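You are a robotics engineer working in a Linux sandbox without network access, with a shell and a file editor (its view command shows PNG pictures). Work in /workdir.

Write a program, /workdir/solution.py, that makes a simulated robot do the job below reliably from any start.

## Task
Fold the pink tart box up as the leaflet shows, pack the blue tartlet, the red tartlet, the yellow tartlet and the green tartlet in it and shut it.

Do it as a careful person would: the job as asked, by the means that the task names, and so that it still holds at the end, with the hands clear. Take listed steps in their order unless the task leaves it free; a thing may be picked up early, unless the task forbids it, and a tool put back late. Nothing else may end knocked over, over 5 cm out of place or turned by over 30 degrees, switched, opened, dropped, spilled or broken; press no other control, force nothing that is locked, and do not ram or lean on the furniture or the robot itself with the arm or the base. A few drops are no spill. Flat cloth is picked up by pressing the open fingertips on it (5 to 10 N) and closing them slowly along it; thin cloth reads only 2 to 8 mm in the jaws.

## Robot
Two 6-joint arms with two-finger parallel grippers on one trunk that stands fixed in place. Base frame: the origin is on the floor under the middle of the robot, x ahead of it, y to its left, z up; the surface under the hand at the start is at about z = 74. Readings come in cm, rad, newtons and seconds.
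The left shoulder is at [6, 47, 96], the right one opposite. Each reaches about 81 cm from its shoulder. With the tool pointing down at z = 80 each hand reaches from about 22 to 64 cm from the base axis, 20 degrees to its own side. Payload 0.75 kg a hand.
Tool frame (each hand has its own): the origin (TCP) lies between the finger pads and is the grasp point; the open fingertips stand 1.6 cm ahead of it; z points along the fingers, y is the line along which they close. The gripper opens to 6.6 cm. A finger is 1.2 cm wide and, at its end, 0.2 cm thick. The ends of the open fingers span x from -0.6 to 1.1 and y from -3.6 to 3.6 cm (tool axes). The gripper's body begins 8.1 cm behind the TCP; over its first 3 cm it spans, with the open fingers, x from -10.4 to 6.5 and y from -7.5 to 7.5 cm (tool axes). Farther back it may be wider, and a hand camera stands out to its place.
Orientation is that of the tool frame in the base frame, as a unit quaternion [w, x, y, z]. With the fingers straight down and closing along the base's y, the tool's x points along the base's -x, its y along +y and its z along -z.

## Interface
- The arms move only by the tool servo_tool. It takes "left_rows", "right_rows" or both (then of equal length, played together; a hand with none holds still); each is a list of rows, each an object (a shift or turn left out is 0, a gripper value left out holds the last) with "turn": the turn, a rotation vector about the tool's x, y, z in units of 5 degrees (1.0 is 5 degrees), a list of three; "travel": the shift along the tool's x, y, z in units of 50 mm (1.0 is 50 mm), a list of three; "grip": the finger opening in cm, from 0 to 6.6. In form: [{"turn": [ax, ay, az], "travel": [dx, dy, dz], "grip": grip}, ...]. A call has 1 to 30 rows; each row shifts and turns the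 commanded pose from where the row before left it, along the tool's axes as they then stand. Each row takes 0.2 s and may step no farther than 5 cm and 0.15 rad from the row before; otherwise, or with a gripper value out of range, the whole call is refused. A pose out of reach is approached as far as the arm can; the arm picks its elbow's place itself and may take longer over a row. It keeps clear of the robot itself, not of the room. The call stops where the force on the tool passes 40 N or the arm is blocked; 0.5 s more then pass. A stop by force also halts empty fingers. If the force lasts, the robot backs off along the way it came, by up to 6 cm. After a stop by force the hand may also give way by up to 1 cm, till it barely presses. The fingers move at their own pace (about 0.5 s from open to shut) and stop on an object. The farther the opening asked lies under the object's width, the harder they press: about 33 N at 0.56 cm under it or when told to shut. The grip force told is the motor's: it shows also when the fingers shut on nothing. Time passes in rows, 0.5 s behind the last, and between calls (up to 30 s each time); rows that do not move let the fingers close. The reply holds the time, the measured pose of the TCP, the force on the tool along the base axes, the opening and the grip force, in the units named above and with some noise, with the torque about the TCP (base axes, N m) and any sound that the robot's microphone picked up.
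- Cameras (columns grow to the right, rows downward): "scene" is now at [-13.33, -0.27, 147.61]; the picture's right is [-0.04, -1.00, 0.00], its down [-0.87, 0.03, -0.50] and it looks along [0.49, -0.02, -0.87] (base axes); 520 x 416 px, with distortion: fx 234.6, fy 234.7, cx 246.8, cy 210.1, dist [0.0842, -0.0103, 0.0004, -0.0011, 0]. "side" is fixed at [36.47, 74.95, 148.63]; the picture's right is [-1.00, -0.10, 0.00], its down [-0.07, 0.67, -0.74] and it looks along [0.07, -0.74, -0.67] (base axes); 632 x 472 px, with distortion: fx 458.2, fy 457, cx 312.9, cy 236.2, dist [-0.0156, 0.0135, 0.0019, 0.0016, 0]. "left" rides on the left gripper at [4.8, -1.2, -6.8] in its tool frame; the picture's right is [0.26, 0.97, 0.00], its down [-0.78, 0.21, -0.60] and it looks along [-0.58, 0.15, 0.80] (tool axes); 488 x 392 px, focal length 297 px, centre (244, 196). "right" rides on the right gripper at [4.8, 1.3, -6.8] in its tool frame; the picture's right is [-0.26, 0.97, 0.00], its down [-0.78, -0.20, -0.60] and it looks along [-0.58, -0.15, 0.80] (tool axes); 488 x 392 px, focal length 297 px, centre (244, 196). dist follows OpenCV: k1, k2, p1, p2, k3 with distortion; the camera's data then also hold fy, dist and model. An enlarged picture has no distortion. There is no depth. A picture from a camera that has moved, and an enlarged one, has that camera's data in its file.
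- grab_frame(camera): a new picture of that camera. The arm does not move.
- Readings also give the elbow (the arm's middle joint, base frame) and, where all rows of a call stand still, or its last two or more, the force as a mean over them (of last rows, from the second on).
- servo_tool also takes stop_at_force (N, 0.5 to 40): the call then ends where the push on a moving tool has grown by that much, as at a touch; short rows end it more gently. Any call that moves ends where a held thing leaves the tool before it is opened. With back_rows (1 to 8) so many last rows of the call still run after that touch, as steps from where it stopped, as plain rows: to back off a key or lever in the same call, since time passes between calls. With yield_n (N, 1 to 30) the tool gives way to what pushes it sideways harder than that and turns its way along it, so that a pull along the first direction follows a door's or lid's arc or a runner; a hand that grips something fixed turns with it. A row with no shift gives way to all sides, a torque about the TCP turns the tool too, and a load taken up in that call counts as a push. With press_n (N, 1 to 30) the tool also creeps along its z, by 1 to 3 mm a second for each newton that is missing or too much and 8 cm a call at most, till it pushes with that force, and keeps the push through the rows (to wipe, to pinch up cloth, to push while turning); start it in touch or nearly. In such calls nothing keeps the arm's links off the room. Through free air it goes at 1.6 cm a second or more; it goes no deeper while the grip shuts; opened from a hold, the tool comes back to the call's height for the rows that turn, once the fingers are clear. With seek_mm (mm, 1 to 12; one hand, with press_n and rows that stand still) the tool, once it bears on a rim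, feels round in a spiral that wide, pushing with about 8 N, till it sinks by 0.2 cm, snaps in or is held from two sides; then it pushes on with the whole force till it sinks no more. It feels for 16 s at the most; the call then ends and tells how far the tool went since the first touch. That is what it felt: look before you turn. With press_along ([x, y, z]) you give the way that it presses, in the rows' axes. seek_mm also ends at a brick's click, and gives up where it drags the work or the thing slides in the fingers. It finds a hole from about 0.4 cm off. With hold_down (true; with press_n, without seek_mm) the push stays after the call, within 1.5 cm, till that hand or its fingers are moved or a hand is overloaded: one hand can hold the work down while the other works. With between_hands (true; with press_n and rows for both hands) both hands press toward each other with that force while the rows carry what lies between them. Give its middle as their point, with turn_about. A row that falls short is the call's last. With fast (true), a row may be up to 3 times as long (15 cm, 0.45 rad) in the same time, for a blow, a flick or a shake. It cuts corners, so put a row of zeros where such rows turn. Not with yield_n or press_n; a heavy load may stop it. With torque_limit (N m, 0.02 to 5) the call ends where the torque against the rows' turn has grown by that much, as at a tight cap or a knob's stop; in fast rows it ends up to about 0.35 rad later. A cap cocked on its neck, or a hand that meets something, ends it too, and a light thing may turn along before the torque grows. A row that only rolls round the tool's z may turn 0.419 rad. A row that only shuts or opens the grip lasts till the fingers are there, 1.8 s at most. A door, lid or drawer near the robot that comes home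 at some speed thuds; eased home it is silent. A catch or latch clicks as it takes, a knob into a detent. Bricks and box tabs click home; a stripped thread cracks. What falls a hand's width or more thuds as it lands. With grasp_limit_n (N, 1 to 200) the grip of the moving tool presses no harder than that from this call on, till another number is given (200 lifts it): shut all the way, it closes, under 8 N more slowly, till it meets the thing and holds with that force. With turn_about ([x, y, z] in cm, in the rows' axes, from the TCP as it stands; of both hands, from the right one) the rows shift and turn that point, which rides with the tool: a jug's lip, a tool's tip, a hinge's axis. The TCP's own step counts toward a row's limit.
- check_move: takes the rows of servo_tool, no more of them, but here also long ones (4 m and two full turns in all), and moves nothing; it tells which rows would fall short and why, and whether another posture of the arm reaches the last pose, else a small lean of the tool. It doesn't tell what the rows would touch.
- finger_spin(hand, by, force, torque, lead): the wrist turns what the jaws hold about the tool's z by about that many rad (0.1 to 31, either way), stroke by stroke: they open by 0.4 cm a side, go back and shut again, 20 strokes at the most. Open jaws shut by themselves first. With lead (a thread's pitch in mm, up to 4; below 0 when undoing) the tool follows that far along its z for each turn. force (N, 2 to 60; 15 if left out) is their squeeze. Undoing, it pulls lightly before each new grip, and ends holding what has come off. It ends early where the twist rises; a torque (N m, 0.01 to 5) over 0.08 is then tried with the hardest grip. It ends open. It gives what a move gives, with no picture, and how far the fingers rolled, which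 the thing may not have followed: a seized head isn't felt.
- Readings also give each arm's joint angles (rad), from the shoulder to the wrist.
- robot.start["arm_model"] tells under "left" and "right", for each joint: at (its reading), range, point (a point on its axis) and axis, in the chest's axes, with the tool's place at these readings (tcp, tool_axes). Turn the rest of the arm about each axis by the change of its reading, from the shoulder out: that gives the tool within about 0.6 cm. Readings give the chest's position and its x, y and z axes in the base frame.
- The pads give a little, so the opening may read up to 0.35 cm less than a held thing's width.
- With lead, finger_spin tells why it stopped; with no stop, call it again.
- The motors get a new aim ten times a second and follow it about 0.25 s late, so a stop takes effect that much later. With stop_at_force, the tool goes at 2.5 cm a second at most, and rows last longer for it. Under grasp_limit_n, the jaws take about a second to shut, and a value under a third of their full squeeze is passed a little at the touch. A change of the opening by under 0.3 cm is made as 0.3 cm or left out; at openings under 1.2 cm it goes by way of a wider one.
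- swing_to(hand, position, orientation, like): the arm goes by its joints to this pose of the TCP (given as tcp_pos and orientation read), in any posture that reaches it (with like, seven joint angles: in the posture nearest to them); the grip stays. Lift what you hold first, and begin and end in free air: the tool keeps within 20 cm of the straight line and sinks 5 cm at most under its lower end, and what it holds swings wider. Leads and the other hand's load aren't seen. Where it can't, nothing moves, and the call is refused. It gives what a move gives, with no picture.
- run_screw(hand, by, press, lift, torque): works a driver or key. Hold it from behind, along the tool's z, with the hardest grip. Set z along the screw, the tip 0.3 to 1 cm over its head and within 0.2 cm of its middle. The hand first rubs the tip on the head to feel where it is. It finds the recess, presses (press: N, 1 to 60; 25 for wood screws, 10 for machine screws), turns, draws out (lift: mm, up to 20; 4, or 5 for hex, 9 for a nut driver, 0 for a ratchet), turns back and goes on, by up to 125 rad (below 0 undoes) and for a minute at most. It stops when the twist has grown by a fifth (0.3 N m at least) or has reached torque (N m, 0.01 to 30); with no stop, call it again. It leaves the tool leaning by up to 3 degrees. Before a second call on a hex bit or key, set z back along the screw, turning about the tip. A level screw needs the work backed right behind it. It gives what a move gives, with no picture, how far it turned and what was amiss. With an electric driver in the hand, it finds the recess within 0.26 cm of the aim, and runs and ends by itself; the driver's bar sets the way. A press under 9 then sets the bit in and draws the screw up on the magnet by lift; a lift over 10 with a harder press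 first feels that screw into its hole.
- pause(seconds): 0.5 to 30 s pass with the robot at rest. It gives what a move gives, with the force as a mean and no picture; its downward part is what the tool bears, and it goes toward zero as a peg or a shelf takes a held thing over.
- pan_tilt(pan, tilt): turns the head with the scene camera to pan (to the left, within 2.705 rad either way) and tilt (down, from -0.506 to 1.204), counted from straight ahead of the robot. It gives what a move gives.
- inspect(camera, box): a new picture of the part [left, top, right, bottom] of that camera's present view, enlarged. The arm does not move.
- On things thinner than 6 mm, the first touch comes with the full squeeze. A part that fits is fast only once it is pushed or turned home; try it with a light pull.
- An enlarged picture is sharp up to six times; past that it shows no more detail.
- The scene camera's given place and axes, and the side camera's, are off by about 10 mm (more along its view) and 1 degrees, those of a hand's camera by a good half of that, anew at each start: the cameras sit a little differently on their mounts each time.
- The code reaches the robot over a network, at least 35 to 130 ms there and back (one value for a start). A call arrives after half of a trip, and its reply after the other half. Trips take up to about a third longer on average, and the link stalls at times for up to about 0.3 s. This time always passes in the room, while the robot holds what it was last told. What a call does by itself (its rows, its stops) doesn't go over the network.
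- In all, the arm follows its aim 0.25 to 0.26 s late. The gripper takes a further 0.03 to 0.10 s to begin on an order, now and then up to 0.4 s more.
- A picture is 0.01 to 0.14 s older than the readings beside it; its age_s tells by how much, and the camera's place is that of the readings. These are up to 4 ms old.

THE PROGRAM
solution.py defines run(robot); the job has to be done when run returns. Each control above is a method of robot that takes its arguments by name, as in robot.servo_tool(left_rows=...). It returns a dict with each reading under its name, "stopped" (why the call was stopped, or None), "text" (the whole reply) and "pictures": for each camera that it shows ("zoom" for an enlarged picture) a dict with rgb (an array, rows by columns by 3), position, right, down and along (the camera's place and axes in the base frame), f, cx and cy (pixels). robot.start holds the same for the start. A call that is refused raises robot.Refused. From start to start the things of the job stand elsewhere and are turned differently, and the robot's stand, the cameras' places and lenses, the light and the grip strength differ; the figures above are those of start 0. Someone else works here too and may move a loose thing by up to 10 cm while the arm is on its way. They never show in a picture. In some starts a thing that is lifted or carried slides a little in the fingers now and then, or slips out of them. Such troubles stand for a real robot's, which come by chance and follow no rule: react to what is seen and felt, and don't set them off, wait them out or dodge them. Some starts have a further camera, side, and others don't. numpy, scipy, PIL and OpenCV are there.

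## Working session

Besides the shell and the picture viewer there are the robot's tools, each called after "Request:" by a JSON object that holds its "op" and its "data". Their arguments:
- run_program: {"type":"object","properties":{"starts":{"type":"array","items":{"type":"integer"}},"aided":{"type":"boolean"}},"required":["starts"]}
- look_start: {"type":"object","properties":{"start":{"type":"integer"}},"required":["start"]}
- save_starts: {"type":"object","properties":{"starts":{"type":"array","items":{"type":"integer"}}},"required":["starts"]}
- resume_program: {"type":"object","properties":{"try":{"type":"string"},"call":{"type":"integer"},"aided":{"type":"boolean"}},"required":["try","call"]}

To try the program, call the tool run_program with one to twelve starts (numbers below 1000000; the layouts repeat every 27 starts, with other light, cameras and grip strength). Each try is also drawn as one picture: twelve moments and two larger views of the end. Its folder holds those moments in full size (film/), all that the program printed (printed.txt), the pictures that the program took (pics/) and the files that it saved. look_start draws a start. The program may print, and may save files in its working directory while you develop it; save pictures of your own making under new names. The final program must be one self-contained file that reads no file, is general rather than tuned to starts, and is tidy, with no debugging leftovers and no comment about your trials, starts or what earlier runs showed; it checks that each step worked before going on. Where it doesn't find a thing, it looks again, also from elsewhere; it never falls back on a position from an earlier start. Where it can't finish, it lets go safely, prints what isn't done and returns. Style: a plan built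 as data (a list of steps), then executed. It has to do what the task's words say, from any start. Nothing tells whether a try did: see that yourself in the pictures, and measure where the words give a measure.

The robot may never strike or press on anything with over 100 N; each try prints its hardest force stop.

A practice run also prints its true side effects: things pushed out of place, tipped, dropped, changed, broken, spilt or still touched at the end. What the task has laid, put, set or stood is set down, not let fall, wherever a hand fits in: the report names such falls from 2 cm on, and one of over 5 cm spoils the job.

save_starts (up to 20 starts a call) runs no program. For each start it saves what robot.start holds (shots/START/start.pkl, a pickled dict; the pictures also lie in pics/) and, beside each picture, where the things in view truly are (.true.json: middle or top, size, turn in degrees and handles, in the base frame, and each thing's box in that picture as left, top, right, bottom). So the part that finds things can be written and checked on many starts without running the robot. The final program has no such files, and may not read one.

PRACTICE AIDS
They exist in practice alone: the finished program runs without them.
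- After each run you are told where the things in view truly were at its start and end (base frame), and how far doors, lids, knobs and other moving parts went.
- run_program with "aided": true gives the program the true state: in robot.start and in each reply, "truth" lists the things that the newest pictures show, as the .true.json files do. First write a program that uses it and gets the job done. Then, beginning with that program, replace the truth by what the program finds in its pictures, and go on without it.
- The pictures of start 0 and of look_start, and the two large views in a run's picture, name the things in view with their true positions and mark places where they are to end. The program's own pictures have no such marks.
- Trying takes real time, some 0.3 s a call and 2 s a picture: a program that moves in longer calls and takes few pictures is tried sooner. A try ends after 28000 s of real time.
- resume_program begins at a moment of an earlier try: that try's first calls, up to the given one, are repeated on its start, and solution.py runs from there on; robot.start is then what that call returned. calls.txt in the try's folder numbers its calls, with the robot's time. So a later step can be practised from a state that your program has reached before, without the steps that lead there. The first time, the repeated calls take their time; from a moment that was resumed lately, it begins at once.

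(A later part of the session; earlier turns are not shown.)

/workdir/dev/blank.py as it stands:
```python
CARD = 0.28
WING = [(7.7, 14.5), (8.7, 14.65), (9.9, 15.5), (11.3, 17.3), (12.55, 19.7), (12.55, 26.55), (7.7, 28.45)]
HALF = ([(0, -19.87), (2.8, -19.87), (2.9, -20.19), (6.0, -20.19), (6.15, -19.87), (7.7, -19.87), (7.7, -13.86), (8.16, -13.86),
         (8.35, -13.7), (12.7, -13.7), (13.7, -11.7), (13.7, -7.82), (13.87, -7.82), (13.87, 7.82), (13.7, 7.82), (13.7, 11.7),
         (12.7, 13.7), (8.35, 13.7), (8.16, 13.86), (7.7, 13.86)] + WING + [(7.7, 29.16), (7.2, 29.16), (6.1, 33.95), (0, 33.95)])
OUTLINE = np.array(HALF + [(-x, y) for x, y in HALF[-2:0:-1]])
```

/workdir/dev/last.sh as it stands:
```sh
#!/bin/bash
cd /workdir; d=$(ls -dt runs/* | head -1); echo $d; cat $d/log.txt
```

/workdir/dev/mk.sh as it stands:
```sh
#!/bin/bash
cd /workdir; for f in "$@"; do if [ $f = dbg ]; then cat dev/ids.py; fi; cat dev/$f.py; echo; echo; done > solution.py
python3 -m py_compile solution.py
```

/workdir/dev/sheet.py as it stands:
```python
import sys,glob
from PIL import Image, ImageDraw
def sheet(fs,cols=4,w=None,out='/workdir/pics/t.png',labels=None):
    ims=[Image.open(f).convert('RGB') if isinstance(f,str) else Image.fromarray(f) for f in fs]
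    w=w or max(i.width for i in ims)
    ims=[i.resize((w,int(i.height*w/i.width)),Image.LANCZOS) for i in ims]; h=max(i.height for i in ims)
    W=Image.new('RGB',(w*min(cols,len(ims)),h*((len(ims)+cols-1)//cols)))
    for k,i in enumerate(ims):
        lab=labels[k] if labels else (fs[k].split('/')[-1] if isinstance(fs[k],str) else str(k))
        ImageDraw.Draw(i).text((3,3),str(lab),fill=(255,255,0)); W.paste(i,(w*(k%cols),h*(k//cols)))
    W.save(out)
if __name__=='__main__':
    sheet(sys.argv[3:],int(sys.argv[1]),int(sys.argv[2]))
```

```bash
cd /workdir; cat dev/dbg.py dev/e9.py
```

```text
import pickle,os,sys
np.set_printoptions(precision=2,suppress=True,linewidth=200)
def truth_of(r): return {t['name'].replace('pink tart box ','').replace('pink tart ',''):t for t in r.get('truth',[])}
def true_box(r):
    th=truth_of(r); b=th['box']; return (b['centre'][0],b['centre'][1],np.radians(b['yaw']))
def short(n): return ''.join(w[0] for w in n.split()) if n not in('lid','box') else n
def state(r):
    th=truth_of(r); b=th.get('box',{})
    return '%s %s t%s | '%(b.get('centre'),b.get('yaw'),b.get('tilt'))+' '.join('%s=%.0f'%(short(k),t['now']) for k,t in sorted(th.items()) if 'now' in t and abs(t['now'])>.5)
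def zoom(robot,P,half,cam='scene',p=None):
    p=p or robot.start['pictures'].get(cam) or CAMS[cam]
    u,v=project(p,inv(camera_frame(p)),np.array(P,float))[0]; half=half*p['f']/np.linalg.norm(np.array(P)-p['position'])
    H,W=p['rgb'].shape[:2] if 'rgb' in p else p['shape']
    return robot.inspect(camera=cam,box=[int(max(0,u-half*1.25)),int(max(0,v-half)),int(min(W,u+half*1.25)),int(min(H,v+half))])
def sound(r): return ' '.join(l for l in r['text'].split('\n') if any(w in l.lower() for w in('click','thud','sound','heard','crack')))
KNOWN=('stops so far','time_s','left_','right_','chest','head pan','left joints allow','right joints allow')
def log(*a):
    with open('log.txt','a') as f: print(*a,file=f)
class Spy:
    def __init__(s,robot,n=0): s._r=robot; s.start=robot.start; s.Refused=robot.Refused; s.log=[]; s.n=n; s.last=robot.start
    def __getattr__(s,name):
        def f(**kw):
            r=getattr(s._r,name)(**kw); s.n+=1
            odd=[l for l in r.get('text','').split('\n') if l and not l.startswith(KNOWN)]
            if odd and name not in('inspect','grab_frame'): log('   #%d'%s.n,name,str(odd)[:230])
            s.log.append((name,kw,{k:v for k,v in r.items() if k!='pictures'})); s.last=r
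            return r
        return f
    def save(s): pickle.dump(s.log,open('spy.pkl','wb'))
import io
class Pk(pickle.Pickler):
    def persistent_id(s,o):
        if isinstance(o,Spy): return 'robot'
        if isinstance(o,type) and globals().get(o.__name__) is o and o.__module__==__name__: return o.__name__
def snapshot(rig,**more):
    robot=rig.robot; Pk(open('state_%d.pkl'%robot.n,'wb')).dump((robot.n,robot.start,rig,more)); log('snapshot',robot.n)
def restore(robot,path):
    spy=Spy(robot); u=type('U',(pickle.Unpickler,),dict(persistent_load=lambda s,i:spy if i=='robot' else globals()[i]))(open('/workdir/runs/'+path,'rb'))
    spy.n,spy.start,rig,more=u.load(); return rig,more
LOCAL='LOCAL' in os.environ; MUTE=os.environ.get('MUTE','').split(',')
def note(b,tag,hand=None,goal=None,shot=0,**view):
    rig=b.rig; robot=rig.robot; s=''
    if LOCAL and shot: robot._r.shot(tag,**view)
    if not LOCAL and shot>1: zoom(robot,apply(b.B,view.get('at',[0,0,3])),view.get('half',15),view.get('cam','side'))
    if tag.split()[0] in MUTE: return
    if goal is not None:
        p=b.where(hand,goal); e=p-apply(inv(b.B)@goal.at,goal.tip)
        s='at %.1f,%.1f,%.2f e %.1f,%.1f,%.1f g%.2f/%.0f'%(*p,*e,rig.arm[hand].width,rig.reply[hand+'_gripper_force'])+' P%.0f F%.0f,%.0f,%.0f'%(np.linalg.norm(rig.arm[hand].push),*rig.arm[hand].force)
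    th=truth_of(rig.reply); x=th.get('box'); pose='' if not x else '%.1f,%.1f,%.0f'%(*x['centre'][:2],x['yaw'])+(' t%d'%x['tilt'] if x['tilt'] else '')
    ang={short(k):round(t['now']) for k,t in sorted(th.items()) if 'now' in t}; ang['box']=pose; old=getattr(b,'_ang',{}); b._ang=dict(old,**ang)
    log('#%d'%robot.n,tag,s,'|',' '.join('%s=%s'%kv for kv in ang.items() if kv[1]!=old.get(kv[0],0)),'| '+robot._r.contacts() if LOCAL else '')
def true_frame(rig): return flat_frame(*true_box(rig.reply))
def stages(robot,plan,real,first,last):
    """runs plan [(name,fn(b))] from stage first to stage last, from a snapshot"""
    names=[n for n,_ in plan]
    if LOCAL:
        first,last=os.environ.get('FROM',names[0]),os.environ.get('TO',names[-1]); i=names.index(first)
        if i: rig,m=restore(robot,'../snap/%s.pkl'%names[i-1]); robot.load(m['sim'])
        else: rig=Rig(Spy(robot)); m=dict(B=true_frame(rig))
    else: rig,m=restore(robot,real)
    B=m['B'].copy(); B[:3,0]=np.cross(B[:3,1],B[:3,2]); b=Bench(rig,B); b.__dict__.update(m.get('mem',{}))
    for name,fn in plan[names.index(first):names.index(last)+1]:
        try: fn(b)
        except Failed as e: log('FAILED',name,e); note(b,name,shot=2); return
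        note(b,'== '+name,shot=2); mem={k:v for k,v in b.__dict__.items() if k not in('rig','B','mirror','front','back')}
        if LOCAL: os.makedirs('/workdir/snap',exist_ok=True); Pk(open('/workdir/snap/%s.pkl'%name,'wb')).dump((rig.robot.n,rig.robot.start,rig,dict(B=b.B,sim=robot.dump(),mem=mem)))
        else: snapshot(rig,B=b.B,mem=mem)
def locate(b):
    if not LOCAL: b.rig.reply=dict(b.rig.reply,truth=zoom(b.rig.robot,apply(b.B,[0,5,3]),24,'side')['truth'])
    th=truth_of(b.rig.reply); x,y,a=true_box(b.rig.reply)
    if 'pivot' in th.get('lid flap',{}) and th['lid flap']['pivot'][2]<74.5: p=th['lid flap']['pivot']; a=np.arctan2(p[1]-y,p[0]-x)-np.pi/2
    b.B=flat_frame(x+(0 if LOCAL else .86),y,a)@np.diag([b.mirror[1,1],1,1,1])
Bench.locate=locate
def find_tartlets(b):
    th=truth_of(b.rig.reply)
    if not LOCAL:
        th={}
        for y in(-35,0,35): th.update(truth_of(zoom(b.rig.robot,[45,y,75],22,'side')))
        th.update(truth_of(b.rig.robot.grab_frame(camera='scene')))
    out=b.__dict__.setdefault('tarts',{}); out.update({k.split()[0]:np.array([t['centre'][0]+(0 if LOCAL else .86),t['centre'][1],TABLE]) for k,t in th.items() if k.endswith('tartlet') and 'goal' not in k}); return dict(out)
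Bench.find_tartlets=find_tartlets
def centre(b,hand):
    b.locate(); d=39.8-b.B[0,3]
    if abs(d)>.7: b.slide(hand,[d,0,0])
lean=lambda e,ys:[(0,e*y,e*90) for y in ys]
def held(b): b.park(b.front); b.park(b.back); b.locate(); b.hold(b.back,stance(0,36,-90),0,5.5,14); centre(b,b.back)
def sides(b):
    for s in(1,-1): centre(b,b.back); b.crease(b.front,lean(-1,(12,20,5,25,0)),(s*8.16,-3.5),s*X,5.71,155,4.0)
def fears(b):
    for s in(1,-1): centre(b,b.back); b.tuck(b.front,lean(-1,(24,20)),s,-1,153)
def bears(b):
    b.park(b.front); b.park(b.back); b.locate(); b.hold(b.front,stance(0,-20,-90),0,-1.5)
    for s in(1,-1): centre(b,b.front); b.tuck(b.back,lean(1,(24,20)),s,1,152)
def hold2(b): b.locate(); b.park(b.back); b.park(b.front); b.hold(b.back,stance(0,22,90),0,2)
def front(b): b.raise_front(b.front,[(x,0,0) for x in(0,-10,10)])
def roll(b): b.roll(b.front,b.back)
def latch(b): b.latch(b.back,b.front,[(l,t,x) for l in(62,57,67) for t in(0,15,30) for x in(-4.5,-5.5)])
def shift(b):
    b.park(b.front); b.locate(); b.hold(b.front,stance(0,-22,90),0,3.5); b.slide(b.front,[39.8-b.B[0,3],-1.6-b.B[1,3],0])
def hold3(b):
    b.rise(b.front); b.locate(); how=b.choose(b.front,lambda h:[b.goal(stance(*h),[-2.5,15.5,CARD])],[(-30,-20,45),(-30,-25,45),(-35,-20,45)]); b.hold(b.front,stance(*how),-2.5,15.5)
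def wings(b):
    for s in(1,-1): b.crease(b.back,lean(1,(12,20,5,25,0))+[(0,y,-90) for y in(12,20,25)],(s*7.7,23.5),s*X,4.85,163,3.0)
def flap(b): b.crease(b.back,[(x,0,r) for r in(0,180) for x in(0,10,20)],(3.0,29.16),Y,4.79,150,3.0)
def pack(b):
    b.park(b.back); b.park(b.front)
    for c in('blue','red','yellow','green'): b.pack(c)
    log({k:apply(inv(b.B),v)[:2] for k,v in b.find_tartlets().items()})
def lift(b): b.lift_lid(b.back,b.front)
def shut(b): b.shut(b.back,b.front)
PLAN=[(f.__name__,f) for f in(held,sides,fears,bears,hold2,front,roll,latch,shift,hold3,wings,flap,pack,lift,shut)]
def run(robot): stages(robot,PLAN,'039_start25/state_202.pkl','latch','shut')
```

```bash
cd /workdir; cat dev/calib.py; cat dev/sim.py | head -200; cat dev/ids.py | cut -c1-300
```

```text
from scipy.ndimage import map_coordinates
from scipy.optimize import least_squares


def camera_frame(picture):
    u, _, v = np.linalg.svd(np.c_[picture["right"], picture["down"], picture["along"]])
    return frame(u @ v, picture["position"])


def project(picture, T, points):
    """Pixels and depths of points, T taking them into the camera's frame."""
    P = apply(T, points)
    z = np.maximum(P[..., 2], 1e-3)
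    return np.stack([P[..., 0] / z * picture["f"] + picture["cx"], P[..., 1] / z * picture["f"] + picture["cy"]], -1), P[..., 2]


def pinkness(rgb):
    f = cv2.GaussianBlur(rgb.astype("f4"), (0, 0), 0.8)
    return (f[..., 0] + f[..., 2]) / 2 - f[..., 1], f.max(-1)


def along_outline(polygon, step=0.5):
    points, normals = [], []
    for a, b in zip(polygon, np.roll(polygon, -1, 0)):
        length = np.linalg.norm(b - a)
        if length >= 0.8:
            n = int(length / step)
            points += list(a + ((np.arange(n) + 0.5) / n)[:, None] * (b - a))
            normals += [np.array([b[1] - a[1], a[0] - b[0]]) / length] * n
    return np.array(points), np.array(normals)


RIM, RIM_OUT = (np.c_[v, np.full(len(v), z)] for v, z in zip(along_outline(OUTLINE), (CARD, 0)))


def match_rim(picture, T, radius):
    """Points of the flat blank's rim, the pixels where they are seen, and the edge normals there."""
    if "pink" not in picture:
        picture["pink"], bright = pinkness(picture["rgb"])
        picture["dark"] = cv2.dilate(cv2.erode((bright < 55).astype("u1"), np.ones((5, 5))), np.ones((11, 11)))
    uv, depth = project(picture, T, RIM)
    n = project(picture, T, RIM + 0.01 * np.cross(UP, RIM_OUT))[0] - uv
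    n = np.c_[n[:, 1], -n[:, 0]] / (np.linalg.norm(n, axis=1)[:, None] + 1e-12)
    n *= np.sign(((project(picture, T, RIM + 0.01 * RIM_OUT)[0] - uv) * n).sum(1))[:, None]
    t = np.arange(-radius - 2, radius + 2.1, 0.5)
    S = uv[:, None] + t[None, :, None] * n[:, None]
    value = map_coordinates(picture["pink"], [S[..., 1], S[..., 0]], order=1, cval=np.nan)
    dark = map_coordinates(picture["dark"], [S[..., 1], S[..., 0]], order=0, cval=1)
    drop, t = value[:, :-8] - value[:, 8:], t[4:-4]
    drop[(dark[:, :-8] > 0) | (dark[:, 8:] > 0) | np.isnan(drop)] = 0
    drop *= np.exp(-0.5 * (t / radius / 1.2) ** 2)
    k = drop.argmax(1)
    ok = (drop.max(1) > 10) & (depth > 3) & (k > 0) & (k < len(t) - 1)
    w = np.maximum(drop - 0.6 * drop.max(1)[:, None], 0) * (np.abs(np.arange(len(t)) - k[:, None]) < 6)
    seen = uv + ((w * t).sum(1) / (w.sum(1) + 1e-9))[:, None] * n
    return RIM[ok], seen[ok], n[ok]


def rim_error(picture, T, match):
    return ((project(picture, T, match[0])[0] - match[1]) * match[2]).sum(1)


def fit_rim(picture, T, radii=(40, 25, 12, 6, 3)):
    """The blank's frame in the camera's, refined from T, with its match and the count of points that agree."""
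    x = np.zeros(6)
    for radius in radii:
        match = match_rim(picture, delta(x) @ T, radius)
        if len(match[0]) < 20:
            return T, match, 0
        x = least_squares(lambda x: np.r_[rim_error(picture, delta(x) @ T, match), x / [2, 2, 2, .1, .1, .1] * radius / 6], x,
                          loss="cauchy", f_scale=max(0.7, radius / 5), x_scale=[1, 1, 1, .03, .03, .03]).x
    T = delta(x) @ T
    return T, match, int((np.abs(rim_error(picture, T, match)) < 0.7).sum())


def flat_frame(x, y, yaw):
    return frame(rz(yaw), [x, y, TABLE])


def hand_picture(rig, hand):
    arm = rig.arm[hand]
    picture = dict(rig.robot.grab_frame(camera=hand)["pictures"][hand], hand=hand)
    if not hasattr(arm, "camera"):
        arm.camera = inv(read_pose(rig.robot.start, hand)) @ camera_frame(rig.robot.start["pictures"][hand])
    q = arm.kin.ik(camera_frame(picture) @ inv(arm.camera), arm.q)
    picture["q"] = q if q is not None and np.abs(q - arm.q).max() < 0.02 else arm.q
    return picture


def hand_camera(rig, picture):
    arm = rig.arm[picture["hand"]]
    return arm.kin.fk(picture["q"] + arm.offset) @ arm.camera @ arm.mount


def adjust(rig, views, box):
    """Joint offsets, camera mounts and the blank's place that explain all hand views at once."""
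    spread = np.r_[np.radians([1.2, 0.5, 0.5, 2.5, 2.5, 2.5]), 0.5, 0.5, 0.8, 0.007, 0.007, 0.007]
    spread = np.r_[spread, spread, 1.5, 1.5, 0.03]

    def use(x):
        for arm, part in zip(rig.arm.values(), (x[:12], x[12:24])):
            arm.offset, arm.mount = part[:6], delta(part[6:])
        return flat_frame(*(np.array(box) + x[24:]))

    def errors(x):
        B = use(x * spread)
        return np.concatenate([rim_error(p, inv(hand_camera(rig, p)) @ B, match) / 2 for p, match in views] + [x])
    fit = least_squares(errors, np.zeros(27), loss="soft_l1")
    return use(fit.x * spread), 2 * np.median(np.abs(fit.fun[:-27]))


def aim_tool(point, azimuth, tilt, roll=0.0, tip=(0, 0, TIP)):
    """The tool leaning by tilt from straight down toward azimuth, with its point tip at point."""
    R = rz(azimuth) @ ry(np.pi - tilt) @ rz(roll)
    return frame(R, np.asarray(point, float) - R @ tip)


def calibrate(rig, box):
    B, views = flat_frame(*box), []
    middle = apply(B, [0, 7, 0])
    for turn, tilt, roll, distance in ((0, 0.0, 0, 20), (-0.2, 0.5, 0.9, 17), (0.2, 0.3, -0.7, 17), (0, 0.15, 1.5, 15), (0, 0.15, -1.3, 15)):
        stage = {}
        for hand, arm in rig.arm.items():
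            for back in np.arange(0, 20, 2.0):
                d = middle - arm.kin.shoulder
                azimuth = np.arctan2(d[1], d[0]) + turn * SIDE[hand]
                T = aim_tool([0, 0, 0], azimuth, tilt, roll * SIDE[hand])
                look = unit(T[:3, :3] @ [-0.4, 0, 0.9])
                T = shifted(T, middle - look * distance - back * unit(d * [1, 1, 0]))
                T[2, 3] = max(T[2, 3], TABLE + 11)
                T[0, 3] = np.clip(T[0, 3], 20, 48)
                T[1, 3] = SIDE[hand] * max(SIDE[hand] * (T[1, 3] - middle[1]), 13) + middle[1]
                q = arm.solve(T)
                if q is not None and q[2] > 0.6 and q[4] > 0.3:
                    stage[hand] = Goal(q, OPEN)
                    break
        if not stage:
            continue
        rig.move(speed=3.0, **stage)
        for hand in stage:
            picture = hand_picture(rig, hand)
            _, match, good = fit_rim(picture, inv(hand_camera(rig, picture)) @ B)
            if good > 50 and good > 0.75 * len(match[0]):
                views.append((picture, match))
        B, miss = adjust(rig, views, box)
    return B
"""my own MuJoCo stand-in for robot and box, built from measurements: for checking choreography offline"""
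import sys,os,pickle,json,runpy,glob,numpy as np,cv2,mujoco
sys.path.insert(0,'/workdir/dev')
from kin import *
exec(open('/workdir/dev/blank.py').read())
ENV=lambda k,d:float(os.environ.get(k,d))
def rect(x0,x1,y0,y1): return [(x0,y0),(x1,y0),(x1,y1),(x0,y1)]
PAN=[('box',None,(0,0),None,rect(-8.16,8.16,-8.16,8.16),0)]
for s,n in((-1,'left'),(1,'right')):
    PAN.append((n+' side','box',(s*8.16,0),(0,-s,0),rect(s*8.16,s*13.87,-7.82,7.82),15.6))
    for e,m in((-1,'front'),(1,'back')):
        PAN.append((f'{n} {m} ear',n+' side',(s*11,e*7.82),(e,0,0),[(s*x,e*y) for x,y in((8.35,7.82),(13.7,7.82),(13.7,11.7),(12.7,13.7),(8.35,13.7))],5.4))
PAN+=[('front wall','box',(0,-8.16),(-1,0,0),rect(-8.16,8.16,-13.86,-8.16),16.3),('wall top','front wall',(0,-13.86),(-1,0,0),rect(-7.7,7.7,-14.53,-13.86),66),
      ('inner wall','wall top',(0,-14.53),(-1,0,0),rect(-7.7,7.7,-19.87,-14.53),15.4),('back wall','box',(0,8.16),(1,0,0),rect(-8.16,8.16,8.16,13.86),16.3),
      ('lid','back wall',(0,13.86),(1,0,0),rect(-7.7,7.7,13.86,29.16),15.4),('lid flap','lid',(0,29.16),(1,0,0),[(-7.2,29.16),(7.2,29.16),(6.1,33.95),(-6.1,33.95)],14.4)]
for s,n in((-1,'left'),(1,'right')): PAN.append((n+' lid wing','lid',(s*7.7,21),(0,-s,0),[(s*x,y) for x,y in WING],14))
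STIFF=np.array([43.0,200,210,78,37,10]); SLACK=np.array([.003,.017,.009,.004,.005,.003]); SAG=np.array([0,-.007,.001,0,-.003,0])
COL={'blue':(.15,.25,.6),'red':(.7,.1,.1),'yellow':(.9,.7,.15),'green':(.4,.55,.15)}
f=lambda v,k=.01:' '.join('%.6g'%(x*k) for x in np.ravel(v))
def bx(n,lo,hi,x=''): lo,hi=np.array(lo,float),np.array(hi,float); return f'<geom name="{n}" type="box" pos="{f((lo+hi)/2)}" size="{f(abs(hi-lo)/2)}" {x}/>'
def build(box,tarts):
    asset=body=act=eq=''; K=ENV('K',.011)
    for h in SIDE:
        s=-SIDE[h]; c='contype="%d" conaffinity="%d"'%((2,5) if s<0 else (4,3)); g=c+' rgba="%s 1" mass="0"'%('.17 .17 .17' if ENV('SYN',0) else '.3 .3 .42' if s<0 else '.3 .4 .3')
        J=lambda i,ax:f'<joint name="{h}{i}" axis="{ax}" damping="{STIFF[i]*.13}" armature="{STIFF[i]*.001}" frictionloss="{STIFF[i]*SLACK[i]}" solimpfriction=".9999 .9999 .001" solreffriction=".004 1"/><inertial pos="0 0 .05" mass=".3" diaginertia=".002 .002 .002"/>'
        el=ry(Kinematics.BEND)@[0,0,Kinematics.UPPER]; fing=''
        for k,n in((1,'p'),(-1,'m')):
            v=[(a*x,k*y,z) for x,y0,y1,z in((.55,0,.2,1.6),(2.3,.52,2.7,-3.8),(2.7,.63,2.7,-5),(2.7,.85,2.7,-7.3)) for y in(y0,y1) for a in(-1,1)]
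            asset+=f'<mesh name="{h}{n}" vertex="{f(v)}"/>'
            fing+=f'<body name="{h}{n}" gravcomp="1"><joint name="{h}{n}" type="slide" axis="0 {k} 0" damping="120" armature=".3" frictionloss="1"/><inertial pos="0 0 0" mass=".08" diaginertia="1e-4 1e-4 1e-4"/><geom name="{h[0].upper()}f{n}" type="mesh" mesh="{h}{n}" {g} priority="1" friction="{ENV("MUF",.9)}"/></body>'
        H=h[0].upper()
        body+=f'''<body pos="{f([6,-47*s,96])}" gravcomp="1">{J(0,f"0 0 {s}")}<body gravcomp="1">{J(1,"0 1 0")}<geom name="{H}upper" type="capsule" size=".035" fromto="0 0 0 {f(el)}" {g}/>
        <body pos="{f(el)}" gravcomp="1">{J(2,"0 1 0")}<geom name="{H}fore" type="capsule" size=".033" fromto="0 0 0 0 0 .3" {g}/><body pos="0 0 .3" gravcomp="1">{J(3,f"0 0 {s}")}<body gravcomp="1">{J(4,"0 1 0")}
        <geom name="{H}wrist" type="capsule" size=".035" fromto="0 0 0 0 0 .04" {g}/><body name="{h}" pos="0 0 {Kinematics.HAND/100}" gravcomp="1">{J(5,f"0 0 {s}")}
        {bx(H+"rail",(-2.4,-7.6,-9.5),(2.4,7.6,-7.3),g)}{bx(H+"body",(-3.5,-3.5,-15),(3,3.5,-9.5),g)}{bx(H+"mount",(-13,-2.5,-15),(0,2.5,-10.3),g)}{bx(H+"cam",(3.5,s*1.2-1.4,-9.3),(6.5,s*1.2+1.4,-6.8),g+' group="4"')}
        {fing}</body></body></body></body></body></body>'''
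        for i in range(6): act+=f'<position joint="{h}{i}" kp="{STIFF[i]}"/>'
        for n in'pm': act+=f'<position joint="{h}{n}" kp="9000" forcerange="-33 33"/>'
        eq+=f'<joint joint1="{h}p" joint2="{h}m" solref=".003 1" solimp=".999 .999 .001"/>'
    def panel(p,at):
        nonlocal asset
        n,_,o,ax,poly,L=p; P=np.array(poly)-o; x=f'rgba=".82 .52 .5 1" density="160" friction="{ENV("MUC",.45)}"'
        if len(P)==4 and n!='lid flap': geom=bx(n,[*P.min(0),-CARD/2],[*P.max(0),CARD/2],x)
        else: asset+=f'<mesh name="{n}" vertex="{f([(a,b,z) for a,b in P for z in(-CARD/2,CARD/2)])}"/>'; geom=f'<geom name="{n}" type="mesh" mesh="{n}" {x}/>'
        kids=''.join(panel(q,o) for q in PAN if q[1]==n)
        if ax is None: return f'<body name="box" pos="{f([box[0],box[1],74+CARD/2])}" euler="0 0 {box[2]}"><freejoint name="box"/>{geom}{kids}</body>'
        return f'<body name="{n}" pos="{f([o[0]-at[0],o[1]-at[1],0])}"><joint name="{n}" axis="{f(ax,1)}" stiffness="{K*L}" damping="{K*L*.04}" armature="2e-5"/>{geom}{kids}</body>'
    body+=panel(PAN[0],(0,0))
    for n,p in tarts.items(): body+=f'<body name="{n}" pos="{f([p[0],p[1],75.45])}"><freejoint name="{n}"/><geom name="{n}" type="cylinder" size=".027 .0145" mass=".04" condim="4" priority="2" friction=".8 .005" rgba="{f(COL[n.split()[0]],1)} 1"/></body>'
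    ex=''.join(f'<exclude body1="{a} {e} ear" body2="{b}"/>' for a in('left','right') for e in('front','back') for b in ['box']+([e+' wall'] if ENV('NOEW',0) else []))
    return f'''<mujoco><compiler angle="radian"/><option timestep=".001" integrator="implicitfast" cone="elliptic" impratio="10"><flag multiccd="enable"/></option>
    <default><geom solref=".003 1" solimp=".99 .999 .0005" friction=".45"/></default><asset>{asset}</asset><worldbody><geom name="table" type="plane" pos="0 0 .74" size="2 2 .1" rgba=".56 .5 .43 1" friction="{ENV("MUT",.45)}"/>
    {bx("platform",(0,-60,60),(19.3,60,82),'contype="0" conaffinity="0" group="5"')}{body}</worldbody><actuator>{act}</actuator><equality>{eq}</equality><contact>{ex}</contact></mujoco>'''
class Refused(Exception): pass
class Sim:
    Refused=Refused; local=True
    def __init__(s,n,seed=0):
        s.rng=np.random.default_rng(seed+n*1000); st=pickle.load(open(f'/workdir/shots/{n}/start.pkl','rb')); th={}
        for p in glob.glob(f'/workdir/shots/{n}/pics/*.true.json'):
            for t in json.load(open(p))['things']: th[t['name']]=t
        b=th['pink tart box']; box=[*b['centre'][:2],np.radians(b['yaw'])]
        if 'BOX' in os.environ: box=eval(os.environ['BOX'])
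        s.tarts={k:t['centre'] for k,t in th.items() if k.endswith('tartlet') and 'centre' in t and 'goal' not in k}
        s.m=m=mujoco.MjModel.from_xml_string(build(box,s.tarts)); s.d=d=mujoco.MjData(m); s.K={h:Kinematics(h) for h in SIDE}
        s.ix={h:np.array([m.joint(f'{h}{i}').qposadr[0] for i in(0,1,2,3,4,5,'p','m')]) for h in SIDE}; s.u={'left':slice(0,8),'right':slice(8,16)}
        s.hinge=np.array([m.joint(p[0]).qposadr[0] for p in PAN[1:]]); s.names=[p[0] for p in PAN[1:]]
        s.off={h:s.rng.normal(size=6)*ENV('ERR',0)*np.array([.002,.0015,.0015,.004,.004,.008]) for h in SIDE}
        s.cmd={h:read_pose(st,h) for h in SIDE}; s.aim={h:s.K[h].ik(s.cmd[h],read_joints(st,h)) for h in SIDE}; s.g={h:6.6 for h in SIDE}
        for h in SIDE: d.qpos[s.ix[h]]=np.r_[s.aim[h]+s.off[h],.033,.033]
        s.cam={h:inv(s.cmd[h])@frame(np.c_[tuple(st['pictures'][h][k] for k in('right','down','along'))],st['pictures'][h]['position']) for h in SIDE}
        s.st=st; s.n=s.pics=0; s.locked=False; s.seen={}; s.near={}; s.heard=''; s.frames=[]; s.limit={h:33 for h in SIDE}
        s.gn=[m.geom(i).name for i in range(m.ngeom)]; s.hg={h:[i for i,x in enumerate(s.gn) if x[0]==h[0].upper()] for h in SIDE}
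        s.go(.1); s.start=dict(st,**s.reply()); s.start['pictures']=st['pictures']
        if ENV('SYN',0): s.start['pictures']={c:s.grab_frame(c)['pictures'][c] for c in('scene','left','right')}
    def go(s,t,to=None,grip=None):
        m,d=s.m,s.d; n=max(1,round(t/.02)); a0,g0=dict(s.aim),dict(s.g); F=np.zeros(6)
        for i in range(1,n+1):
            for h in SIDE:
                if to and h in to: s.aim[h]=a0[h]+(to[h]-a0[h])*i/n; s.g[h]=g0[h]+(grip[h]-g0[h])*i/n
                d.ctrl[s.u[h]]=np.r_[s.aim[h]+s.off[h]-SAG,s.g[h]/200,s.g[h]/200]; m.actuator_forcerange[s.u[h]][6:]=(-s.limit[h],33)
            mujoco.mj_step(m,d,20)
            a=d.qpos[s.hinge]; r=m.qpos_spring[s.hinge]
            if not s.locked: pass
            m.qpos_spring[s.hinge]=r+np.maximum(.66*(a-.21)-r,0)*.02/3
            A=dict(zip(s.names,np.degrees(a)))
            if not s.locked and A['front wall']>80 and A['front wall']+A['wall top']+A['inner wall']>264:
                s.locked=True; s.heard='a click'
                for k in('front wall','wall top','inner wall'): j=m.joint(k); j.stiffness[0]=8; m.dof_damping[j.dofadr[0]]=.05; m.qpos_spring[j.qposadr[0]]=np.pi/2
            if i%5==0:
                now={}; tot={h:np.zeros(3) for h in SIDE}
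                for k in range(d.ncon):
                    c=d.contact[k]; a,b=sorted((s.gn[c.geom1],s.gn[c.geom2]))
                    if a[0] in'LR' or 'table' not in(a,b):
                        mujoco.mj_contactForce(m,d,k,F); now[a,b]=now.get((a,b),0)+F[0]
                        for h in SIDE: tot[h]+=c.frame.reshape(3,3).T@F[:3]*((c.geom2 in s.hg[h])-(c.geom1 in s.hg[h]))
                for k,v in now.items(): s.seen[k]=max(s.seen.get(k,0),v)
                s.force=tot
                if max(np.linalg.norm(v) for v in tot.values())>35: return True
        for a in s.hg['left']+s.hg['right']:
            for b in (s.hg['right'] if a in s.hg['left'] else [])+([1,0] if s.gn[a][1:] not in('upper','fore') else []):
                if b==0 and s.gn[a][1]=='f': continue
                x=mujoco.mj_geomDistance(m,d,a,b,.02,None)*100
                if x<(1.5 if b>1 else .5): k=s.gn[a],s.gn[b]; s.near[k]=min(s.near.get(k,9),x)
    def contacts(s):
        ab=lambda n:''.join(w[0] for w in n.split()) if ' ' in n and 'tartlet' not in n else n.split()[0]
        t=' '.join('%s-%s:%.0f'%(ab(a),ab(b),v) for (a,b),v in s.seen.items() if v>.5)+''.join(' !%s~%s:%.1f'%(a,b,v) for (a,b),v in s.near.items()); s.seen={}; s.near={}; return t
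    def truth(s):
        d=s.d; out=[]
        for n in['box']+list(s.tarts):
            b=d.body(n); R=b.xmat.reshape(3,3); out.append(dict(name='pink tart box' if n=='box' else n,centre=(b.xpos*100).round(1).tolist(),yaw=round(float(np.degrees(np.arctan2(R[1,0],R[0,0]))),1),tilt=round(float(np.degrees(np.arccos(min(1,R[2,2])))))))
        return out+[dict(name='pink tart box '+n,now=float(np.degrees(a))) for n,a in zip(s.names,d.qpos[s.hinge])]
    def q(s,h): return s.d.qpos[s.ix[h][:6]]-s.off[h]
    def reply(s,stopped=None,text=''):
        r=dict(pictures={},time_s=s.d.time,text=text+('\nheard: '+s.heard if s.heard else ''),stopped=stopped,truth=s.truth()); s.heard=''
        for h in SIDE:
            T=s.K[h].fk(s.q(h)); x,y,z,w=Rotation.from_matrix(T[:3,:3]).as_quat()
            r.update({h+'_tcp_pos':T[:3,3].tolist(),h+'_orientation':[w,x,y,z],h+'_joint angles':np.insert(s.q(h),2,0).tolist(),h+'_gripper_width':round(s.d.qpos[s.ix[h][6:]].sum()*100,2),
                      h+'_gripper_force':round(max(0,-s.d.actuator_force[s.u[h]][6:].mean()),1),h+'_wrist_force':s.force[h].tolist()})
        return r
    def servo_tool(s,grasp_limit_n=None,**kw):
        s.n+=1; rows={h:kw[h+'_rows'] for h in SIDE if kw.get(h+'_rows')}; L={len(r) for r in rows.values()}; assert len(L)==1 and max(L)<=30
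        if grasp_limit_n:
            for h in rows: s.limit[h]=min(33,grasp_limit_n)
        for i in range(max(L)):
            to,grip={},{}
            for h,r in rows.items():
                t=np.array(r[i].get('travel',[0,0,0]))*5; a=np.radians(np.array(r[i].get('turn',[0,0,0]))*5)
                if np.linalg.norm(t)>5 or np.linalg.norm(a)>.15: raise Refused(f'row too long {t} {a}')
                s.cmd[h]=s.cmd[h]@frame(rot(a),t); to[h]=s.K[h].ik(s.cmd[h],s.aim[h]); grip[h]=r[i].get('grip',s.g[h])
            why='out of reach' if any(v is None for v in to.values()) else 'force' if s.go(.2,to,grip) else None
            if why:
                for h in SIDE: s.aim[h]=s.q(h); s.cmd[h]=s.K[h].fk(s.aim[h])
                s.go(.6); return s.reply(why,'STOP '+why)
        s.go(.6); return s.reply()
    def pause(s,seconds): s.n+=1; s.go(seconds); return s.reply()
    def render(s,C,fo,cx,cy,W,H):
        from scipy.spatial import ConvexHull
        m,d=s.m,s.d
        if not hasattr(s,'hull'):
            s.hull={}; c=np.array([[a,b,e] for a in(-1,1) for b in(-1,1) for e in(-1,1)]); t=np.arange(16)*np.pi/8
            for i in range(2,m.ngeom):
                z=m.geom_size[i]; k=m.geom_type[i]; j=m.geom_dataid[i]
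                v=c*z if k==6 else m.mesh_vert[m.mesh_vertadr[j]:][:m.mesh_vertnum[j]] if k==7 else np.array([[z[0]*np.cos(a),z[0]*np.sin(a),e*z[1]] for a in t for e in(-1,1)])
                s.hull[i]=(v*100,np.unique(ConvexHull(v*100.).equations.round(4),axis=0))
        v,u=np.mgrid[:H,:W]; D=np.stack([(u-cx)/fo,(v-cy)/fo,u*0+1.],-1).astype('f4'); dz=D@C[2,:3]
        dep=np.where(dz<0,(74-C[2,3])/np.minimum(dz,-1e-6),1e9); gid=np.where(dz<0,0,-1); sh=np.ones((H,W)); light=C[:3,:3].T@unit([.35,.25,.9])
        for i,(V,E) in s.hull.items():
            T=inv(C)@frame(d.geom_xmat[i].reshape(3,3),d.geom_xpos[i]*100); P=apply(T,V)
            if P[:,2].max()<.1 or (m.geom_group[i]==4 and P[:,2].min()<1): continue
            uv=P[:,:2]/np.maximum(P[:,2:],.1)*fo+[cx,cy]; a=np.clip(uv.min(0),0,[W,H]).astype(int); b=np.clip(uv.max(0)+2,0,[W,H]).astype(int); w=np.s_[a[1]:b[1],a[0]:b[0]]
            if (b<=a).any(): continue
            N=E[:,:3]@T[:3,:3].T; den=D[w]@N.T; t=(N@T[:3,3]-E[:,3])/np.where(abs(den)<1e-9,1e-9,den); tin=np.where(den<0,t,-1e9); t0=tin.max(-1)
            hit=(t0<np.where(den>=0,t,1e9).min(-1))&(t0>0)&(t0<dep[w]); dep[w][hit]=t0[hit]; gid[w][hit]=i; sh[w][hit]=(.55+.45*abs(N@light))[tin.argmax(-1)[hit]]
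        img=m.geom_rgba[gid,:3]*sh[...,None]*255; img[gid<0]=150
        return img.astype('u1'),gid
    def shot(s,tag='',at=(0,0,3),az=200,el=30,half=17):
        b=s.d.body('box'); P=b.xpos*100+b.xmat.reshape(3,3)@at; az,el=np.radians([az,el]); z=-np.array([np.cos(az)*np.cos(el),np.sin(az)*np.cos(el),np.sin(el)]); x=unit(np.cross(z,UP))
        img,g=s.render(frame(np.c_[x,np.cross(z,x),z],P-z*90),190*90/half,190,150,380,300); img[(g!=np.roll(g,1,0))|(g!=np.roll(g,1,1))]//=2
        s.frames.append(cv2.putText(img,tag,(4,14),0,.5,(255,255,0),1))
    def view(s,camera):
        p=dict(s.st['pictures'][camera]); p.pop('dist',None)
        if camera in SIDE:
            C=s.K[camera].fk(s.q(camera))@s.cam[camera]; p.update(position=C[:3,3],right=C[:3,0],down=C[:3,1],along=C[:3,2]); C=s.K[camera].fk(s.q(camera)+s.off[camera])@s.cam[camera]
        else: C=frame(np.c_[p['right'],p['down'],p['along']],p['position'])
        return p,C
    def grab_frame(s,camera):
        s.n+=1; s.pics+=1; p,C=s.view(camera); H,W=p['rgb'].shape[:2]; s.go(.1)
        if ENV('SYN',0): p['rgb']=s.render(C,p['f'],p['cx'],p['cy'],W,H)[0]
        return {'pictures':{camera:p},'truth':s.truth(),'text':''}
    def inspect(s,camera,box):
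        s.n+=1; s.pics+=1; p,C=s.view(camera); H,W=p['rgb'].shape[:2]; k=min(W/(box[2]-box[0]),H/(box[3]-box[1])); s.go(.1)
        p.update(f=p['f']*k,cx=(p['cx']-box[0])*k,cy=(p['cy']-box[1])*k)
        if ENV('SYN',0): p['rgb']=s.render(C,p['f'],p['cx'],p['cy'],W,H)[0]
        return {'pictures':{'zoom':p},'truth':s.truth(),'text':''}
    def dump(s): return [x.copy() for x in(s.d.qpos,s.d.qvel,s.m.qpos_spring,s.m.jnt_stiffness,s.m.dof_damping)],s.cmd,s.aim,s.g,s.locked,s.limit,s.d.time
    def load(s,x):
        (s.d.qpos[:],s.d.qvel[:],s.m.qpos_spring[:],k,c),s.cmd,s.aim,s.g,s.locked,s.limit,s.d.time=x
        if s.locked: s.m.jnt_stiffness[k>5]=k[k>5]; s.m.dof_damping[:]=np.maximum(c,s.m.dof_damping)
    def sheet(s,cols=4):
        if s.frames:
            F=s.frames[-12:]; cols=min(cols,len(F)); F+=[F[0]*0]*(-len(F)%cols); cv2.imwrite('/workdir/pics/t.png',np.vstack([np.hstack(F[i:i+cols]) for i in range(0,len(F),cols)])[...,::-1])
if __name__=='__main__':
    import time; n=int(sys.argv[1]); seed=int(sys.argv[2]) if sys.argv[2:] else 0
    w=f'/tmp/sim{n}_{seed}'; os.makedirs(w,exist_ok=True); os.chdir(w); open('log.txt','w'); t=time.time(); r=Sim(n,seed); os.environ['LOCAL']='1'
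    try: runpy.run_path('/workdir/solution.py')['run'](r)
    finally: r.sheet(); print(open('log.txt').read(),end=''); print('== sim',n,'time',round(r.d.time),'calls',r.n,'pics',r.pics,'real',round(time.time()-t))
IDS={(243.5, 246.8): 3, (184.8, 246.8): 106, (225.4, 246.8): 23, (208.1, 246.8): 8, (193.9, 246.8): 160, (229.8, 246.8): 79, (234.3, 246.8): 17, (265.5, 246.8): 26, (206.4, 246.8): 21, (260.6, 246.8): 9, (186.7, 246.8): 2, (244.6, 246.8): 11, (262.0, 246.8): 25, (194.6, 246.8): 13, (256.2, 246.8): 6
def which(robot):
    p=robot.start["pictures"]["scene"]; return IDS.get((round(p["f"],1),round(p["cx"],1)))
```

```bash
cd /workdir
sed -i 's/\[(l,t,x) for l in(62,57,67) for t in(0,15,30) for x in(-4.5,-5.5)\]/[(55,45,-5.5),(60,45,-5.5),(50,45,-5.5)]/' dev/e9.py; dev/mk.sh kin blank rig calib moves dbg e9; grep -n "def latch(b)" solution.py
```

```text
1014:def latch(b): b.latch(b.back,b.front,[(55,45,-5.5),(60,45,-5.5),(50,45,-5.5)])
```

Request:
{"op": "resume_program", "data": {"try": "039_start25", "call": 202, "aided": true}}

```text
start 25: the program ran to its end; ended at 496 s after 39 calls; force stops 0; side effects: tartbox front is still touched; tartbox inner is still touched; picture: runs/041_start25/film.png
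truly, at the start (base frame, cm): pink tart box middle [37.1, -6.0, 74.1], turned 5.0 degrees; blue tartlet middle [40.7, 36.2, 75.4], turned -72.0 degrees; pink tart box inside top [37.1, -5.8, 74.3], turned 5.0 degrees; red tartlet middle [49.4, 30.6, 75.4], turned 43.0 degrees; yellow tartlet middle [31.8, -40.3, 75.4], turned 9.0 degrees; green tartlet middle [42.1, -41.3, 75.4], turned -137.0 degrees; pink tart box back wall middle [36.1, 5.0, 74.1], turned to -0.0 degrees (shut 90.0, open 0.0); pink tart box lid middle [35.2, 15.5, 74.1], turned to 0.0 degrees (shut 90.0, open 0.0); pink tart box left back ear middle [25.2, 3.8, 74.1], turned to 0.0 degrees (shut 90.0, open 0.0); pink tart box right back ear middle [47.1, 5.7, 74.1], turned to 0.0 degrees (shut 90.0, open 0.0); pink tart box left lid wing middle [25.3, 15.0, 74.1], turned to 0.0 degrees (shut 90.0, open 0.0); pink tart box right lid wing middle [45.1, 16.7, 74.1], turned to 0.0 degrees (shut 90.0, open 0.0); pink tart box left side middle [26.1, -6.9, 74.1], turned to -0.0 degrees (shut 90.0, open 0.0); pink tart box left front ear middle [27.1, -17.6, 74.1], turned to -0.0 degrees (shut 90.0, open 0.0); pink tart box front wall middle [38.0, -17.0, 74.1], turned to -0.0 degrees (shut 90.0, open 0.0); pink tart box wall top middle [38.3, -20.1, 74.1], turned to -0.0 degrees (shut 90.0, open 0.0)
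truly, at the end (base frame, cm): pink tart box middle [39.1, -7.2, 79.4], turned 4.0 degrees; blue tartlet middle [40.7, 36.2, 75.4], turned -72.0 degrees; pink tart box inside top [39.1, -7.0, 79.6], turned 4.0 degrees; red tartlet middle [49.4, 30.6, 75.4], turned 43.0 degrees; yellow tartlet middle [31.8, -40.3, 75.4], turned 9.0 degrees; green tartlet middle [42.1, -41.3, 75.4], turned -137.0 degrees; pink tart box inner wall middle [39.2, -12.9, 84.2], turned to 102.0 degrees (shut 90.0, open 0.0); pink tart box front wall middle [39.4, -14.8, 83.8], turned to 88.3 degrees (shut 90.0, open 0.0); pink tart box wall top middle [39.2, -14.0, 86.7], turned to 52.6 degrees (shut 90.0, open 0.0); pink tart box right side middle [47.1, -6.1, 82.7], turned to 88.2 degrees (shut 90.0, open 0.0); pink tart box left side middle [30.8, -7.2, 81.8], turned to 90.1 degrees (shut 90.0, open 0.0); pink tart box right back ear middle [43.7, 1.4, 81.2], turned to 90.1 degrees (shut 90.0, open 0.0); pink tart box left back ear middle [33.3, 0.7, 80.5], turned to 89.3 degrees (shut 90.0, open 0.0); pink tart box back wall middle [38.4, 3.7, 77.5], turned to 1.4 degrees (shut 90.0, open 0.0); pink tart box lid flap middle [37.2, 24.0, 74.8], turned to 0.1 degrees (shut 90.0, open 0.0); pink tart box lid middle [37.8, 14.0, 76.1], turned to 1.8 degrees (shut 90.0, open 0.0)
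truly, parts that move: pink tart box back wall turns from 90 (shut) to 0 (open) degrees: -0 at the start, -1.1 to 1.4 on the way, 1.4 at the end; pink tart box lid turns from 90 (shut) to 0 (open) degrees: 0 at the start, -0.1 to 1.8 on the way, 1.8 at the end; pink tart box left back ear turns from 90 (shut) to 0 (open) degrees: 0 at the start, 0 to 89.5 on the way, 89.3 at the end; pink tart box right back ear turns from 90 (shut) to 0 (open) degrees: 0 at the start, 0 to 90.2 on the way, 90.1 at the end; pink tart box left lid wing turns from 90 (shut) to 0 (open) degrees: 0 at the start, 0 to 0 on the way, 0 at the end; pink tart box right lid wing turns from 90 (shut) to 0 (open) degrees: 0 at the start, 0 to 0 on the way, 0 at the end; pink tart box left side turns from 90 (shut) to 0 (open) degrees: -0 at the start, -0 to 90.3 on the way, 90.1 at the end; pink tart box left front ear turns from 90 (shut) to 0 (open) degrees: -0 at the start, -0 to -0 on the way, -0 at the end
```

```bash
cd /workdir; dev/last.sh; ls runs/041_start25/pics | tail
```

```text
runs/041_start25
#203 choose (60, 45, -5.5) [1.7 1.9 7.1 7.1 0.9 2.  2. ]  | iw=128 wt=45 box=38.8,-6.0,4 
#206 hover at -4.5,-8.6,6.93 e 0.1,-0.0,-0.1 g0.00/24 P0 F-4,7,4 | fw=90 iw=121 lbe=89 wt=59 
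#207 planted at -4.4,-8.8,6.15 e 0.1,-0.2,0.1 g0.00/23 P8 F-3,8,15 | iw=120 
#212 eased 20 0.0 0.90 at -4.4,-8.9,6.10 e 0.1,-0.3,0.1 g0.00/23 P11 F-1,1,17 | bw=-1 iw=115 wt=65 box=38.7,-6.0,4 t1 
#216 eased 25 0.0 0.90 at -4.4,-8.8,6.00 e 0.1,-0.2,-0.0 g0.00/24 P18 F0,-0,24 | bw=0 iw=108 wt=72 box=38.7,-6.0,4 
#219 eased 30 0.0 0.90 at -4.4,-8.8,5.99 e 0.1,-0.2,-0.0 g0.00/24 P21 F1,-3,28 | bw=-1 
#222 eased 33 0.0 0.90 at -4.4,-8.8,5.98 e 0.1,-0.2,-0.0 g0.00/23 P24 F1,2,32 |  
#225 eased 33 0.9 0.93 at -4.4,-8.8,5.98 e 0.1,-0.2,-0.0 g0.00/23 P25 F2,-2,32 | rs=88 box=38.7,-6.0,5 
#228 eased 35 0.9 0.93 at -4.4,-8.8,5.97 e 0.1,-0.2,-0.0 g0.00/23 P26 F2,-2,33 | bw=0 box=38.6,-6.0,5 
#231 eased 35 1.2 1.22 at -4.5,-8.8,5.97 e 0.1,-0.2,-0.0 g0.00/23 P27 F3,-3,34 | iw=107 
#233 eased 35 0.0 0.86 at -4.5,-8.8,5.95 e 0.1,-0.2,-0.1 g0.00/24 P27 F1,0,35 | iw=108 box=38.6,-5.9,5 
#234 latched at -4.5,-8.8,5.95 e 0.1,-0.2,-0.1 g0.00/24 P27 F1,0,35 |  
FAILED latch the tabs did not click home
#241 latch  | bw=1 fw=88 iw=102 lid=2 wt=53 box=39.1,-7.2,4 t11 
248_zoom.json
248_zoom.png
249_zoom.json
249_zoom.png
282_zoom.json
282_zoom.png
290_zoom.json
290_zoom.png
```

```bash
cd /workdir; ls runs/041_start25/pics/*.png; python3 dev/sheet.py 2 700 $(ls runs/041_start25/pics/*.png | tail -4)
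```

```text
runs/041_start25/pics/248_zoom.png
runs/041_start25/pics/249_zoom.png
runs/041_start25/pics/282_zoom.png
runs/041_start25/pics/290_zoom.png
```

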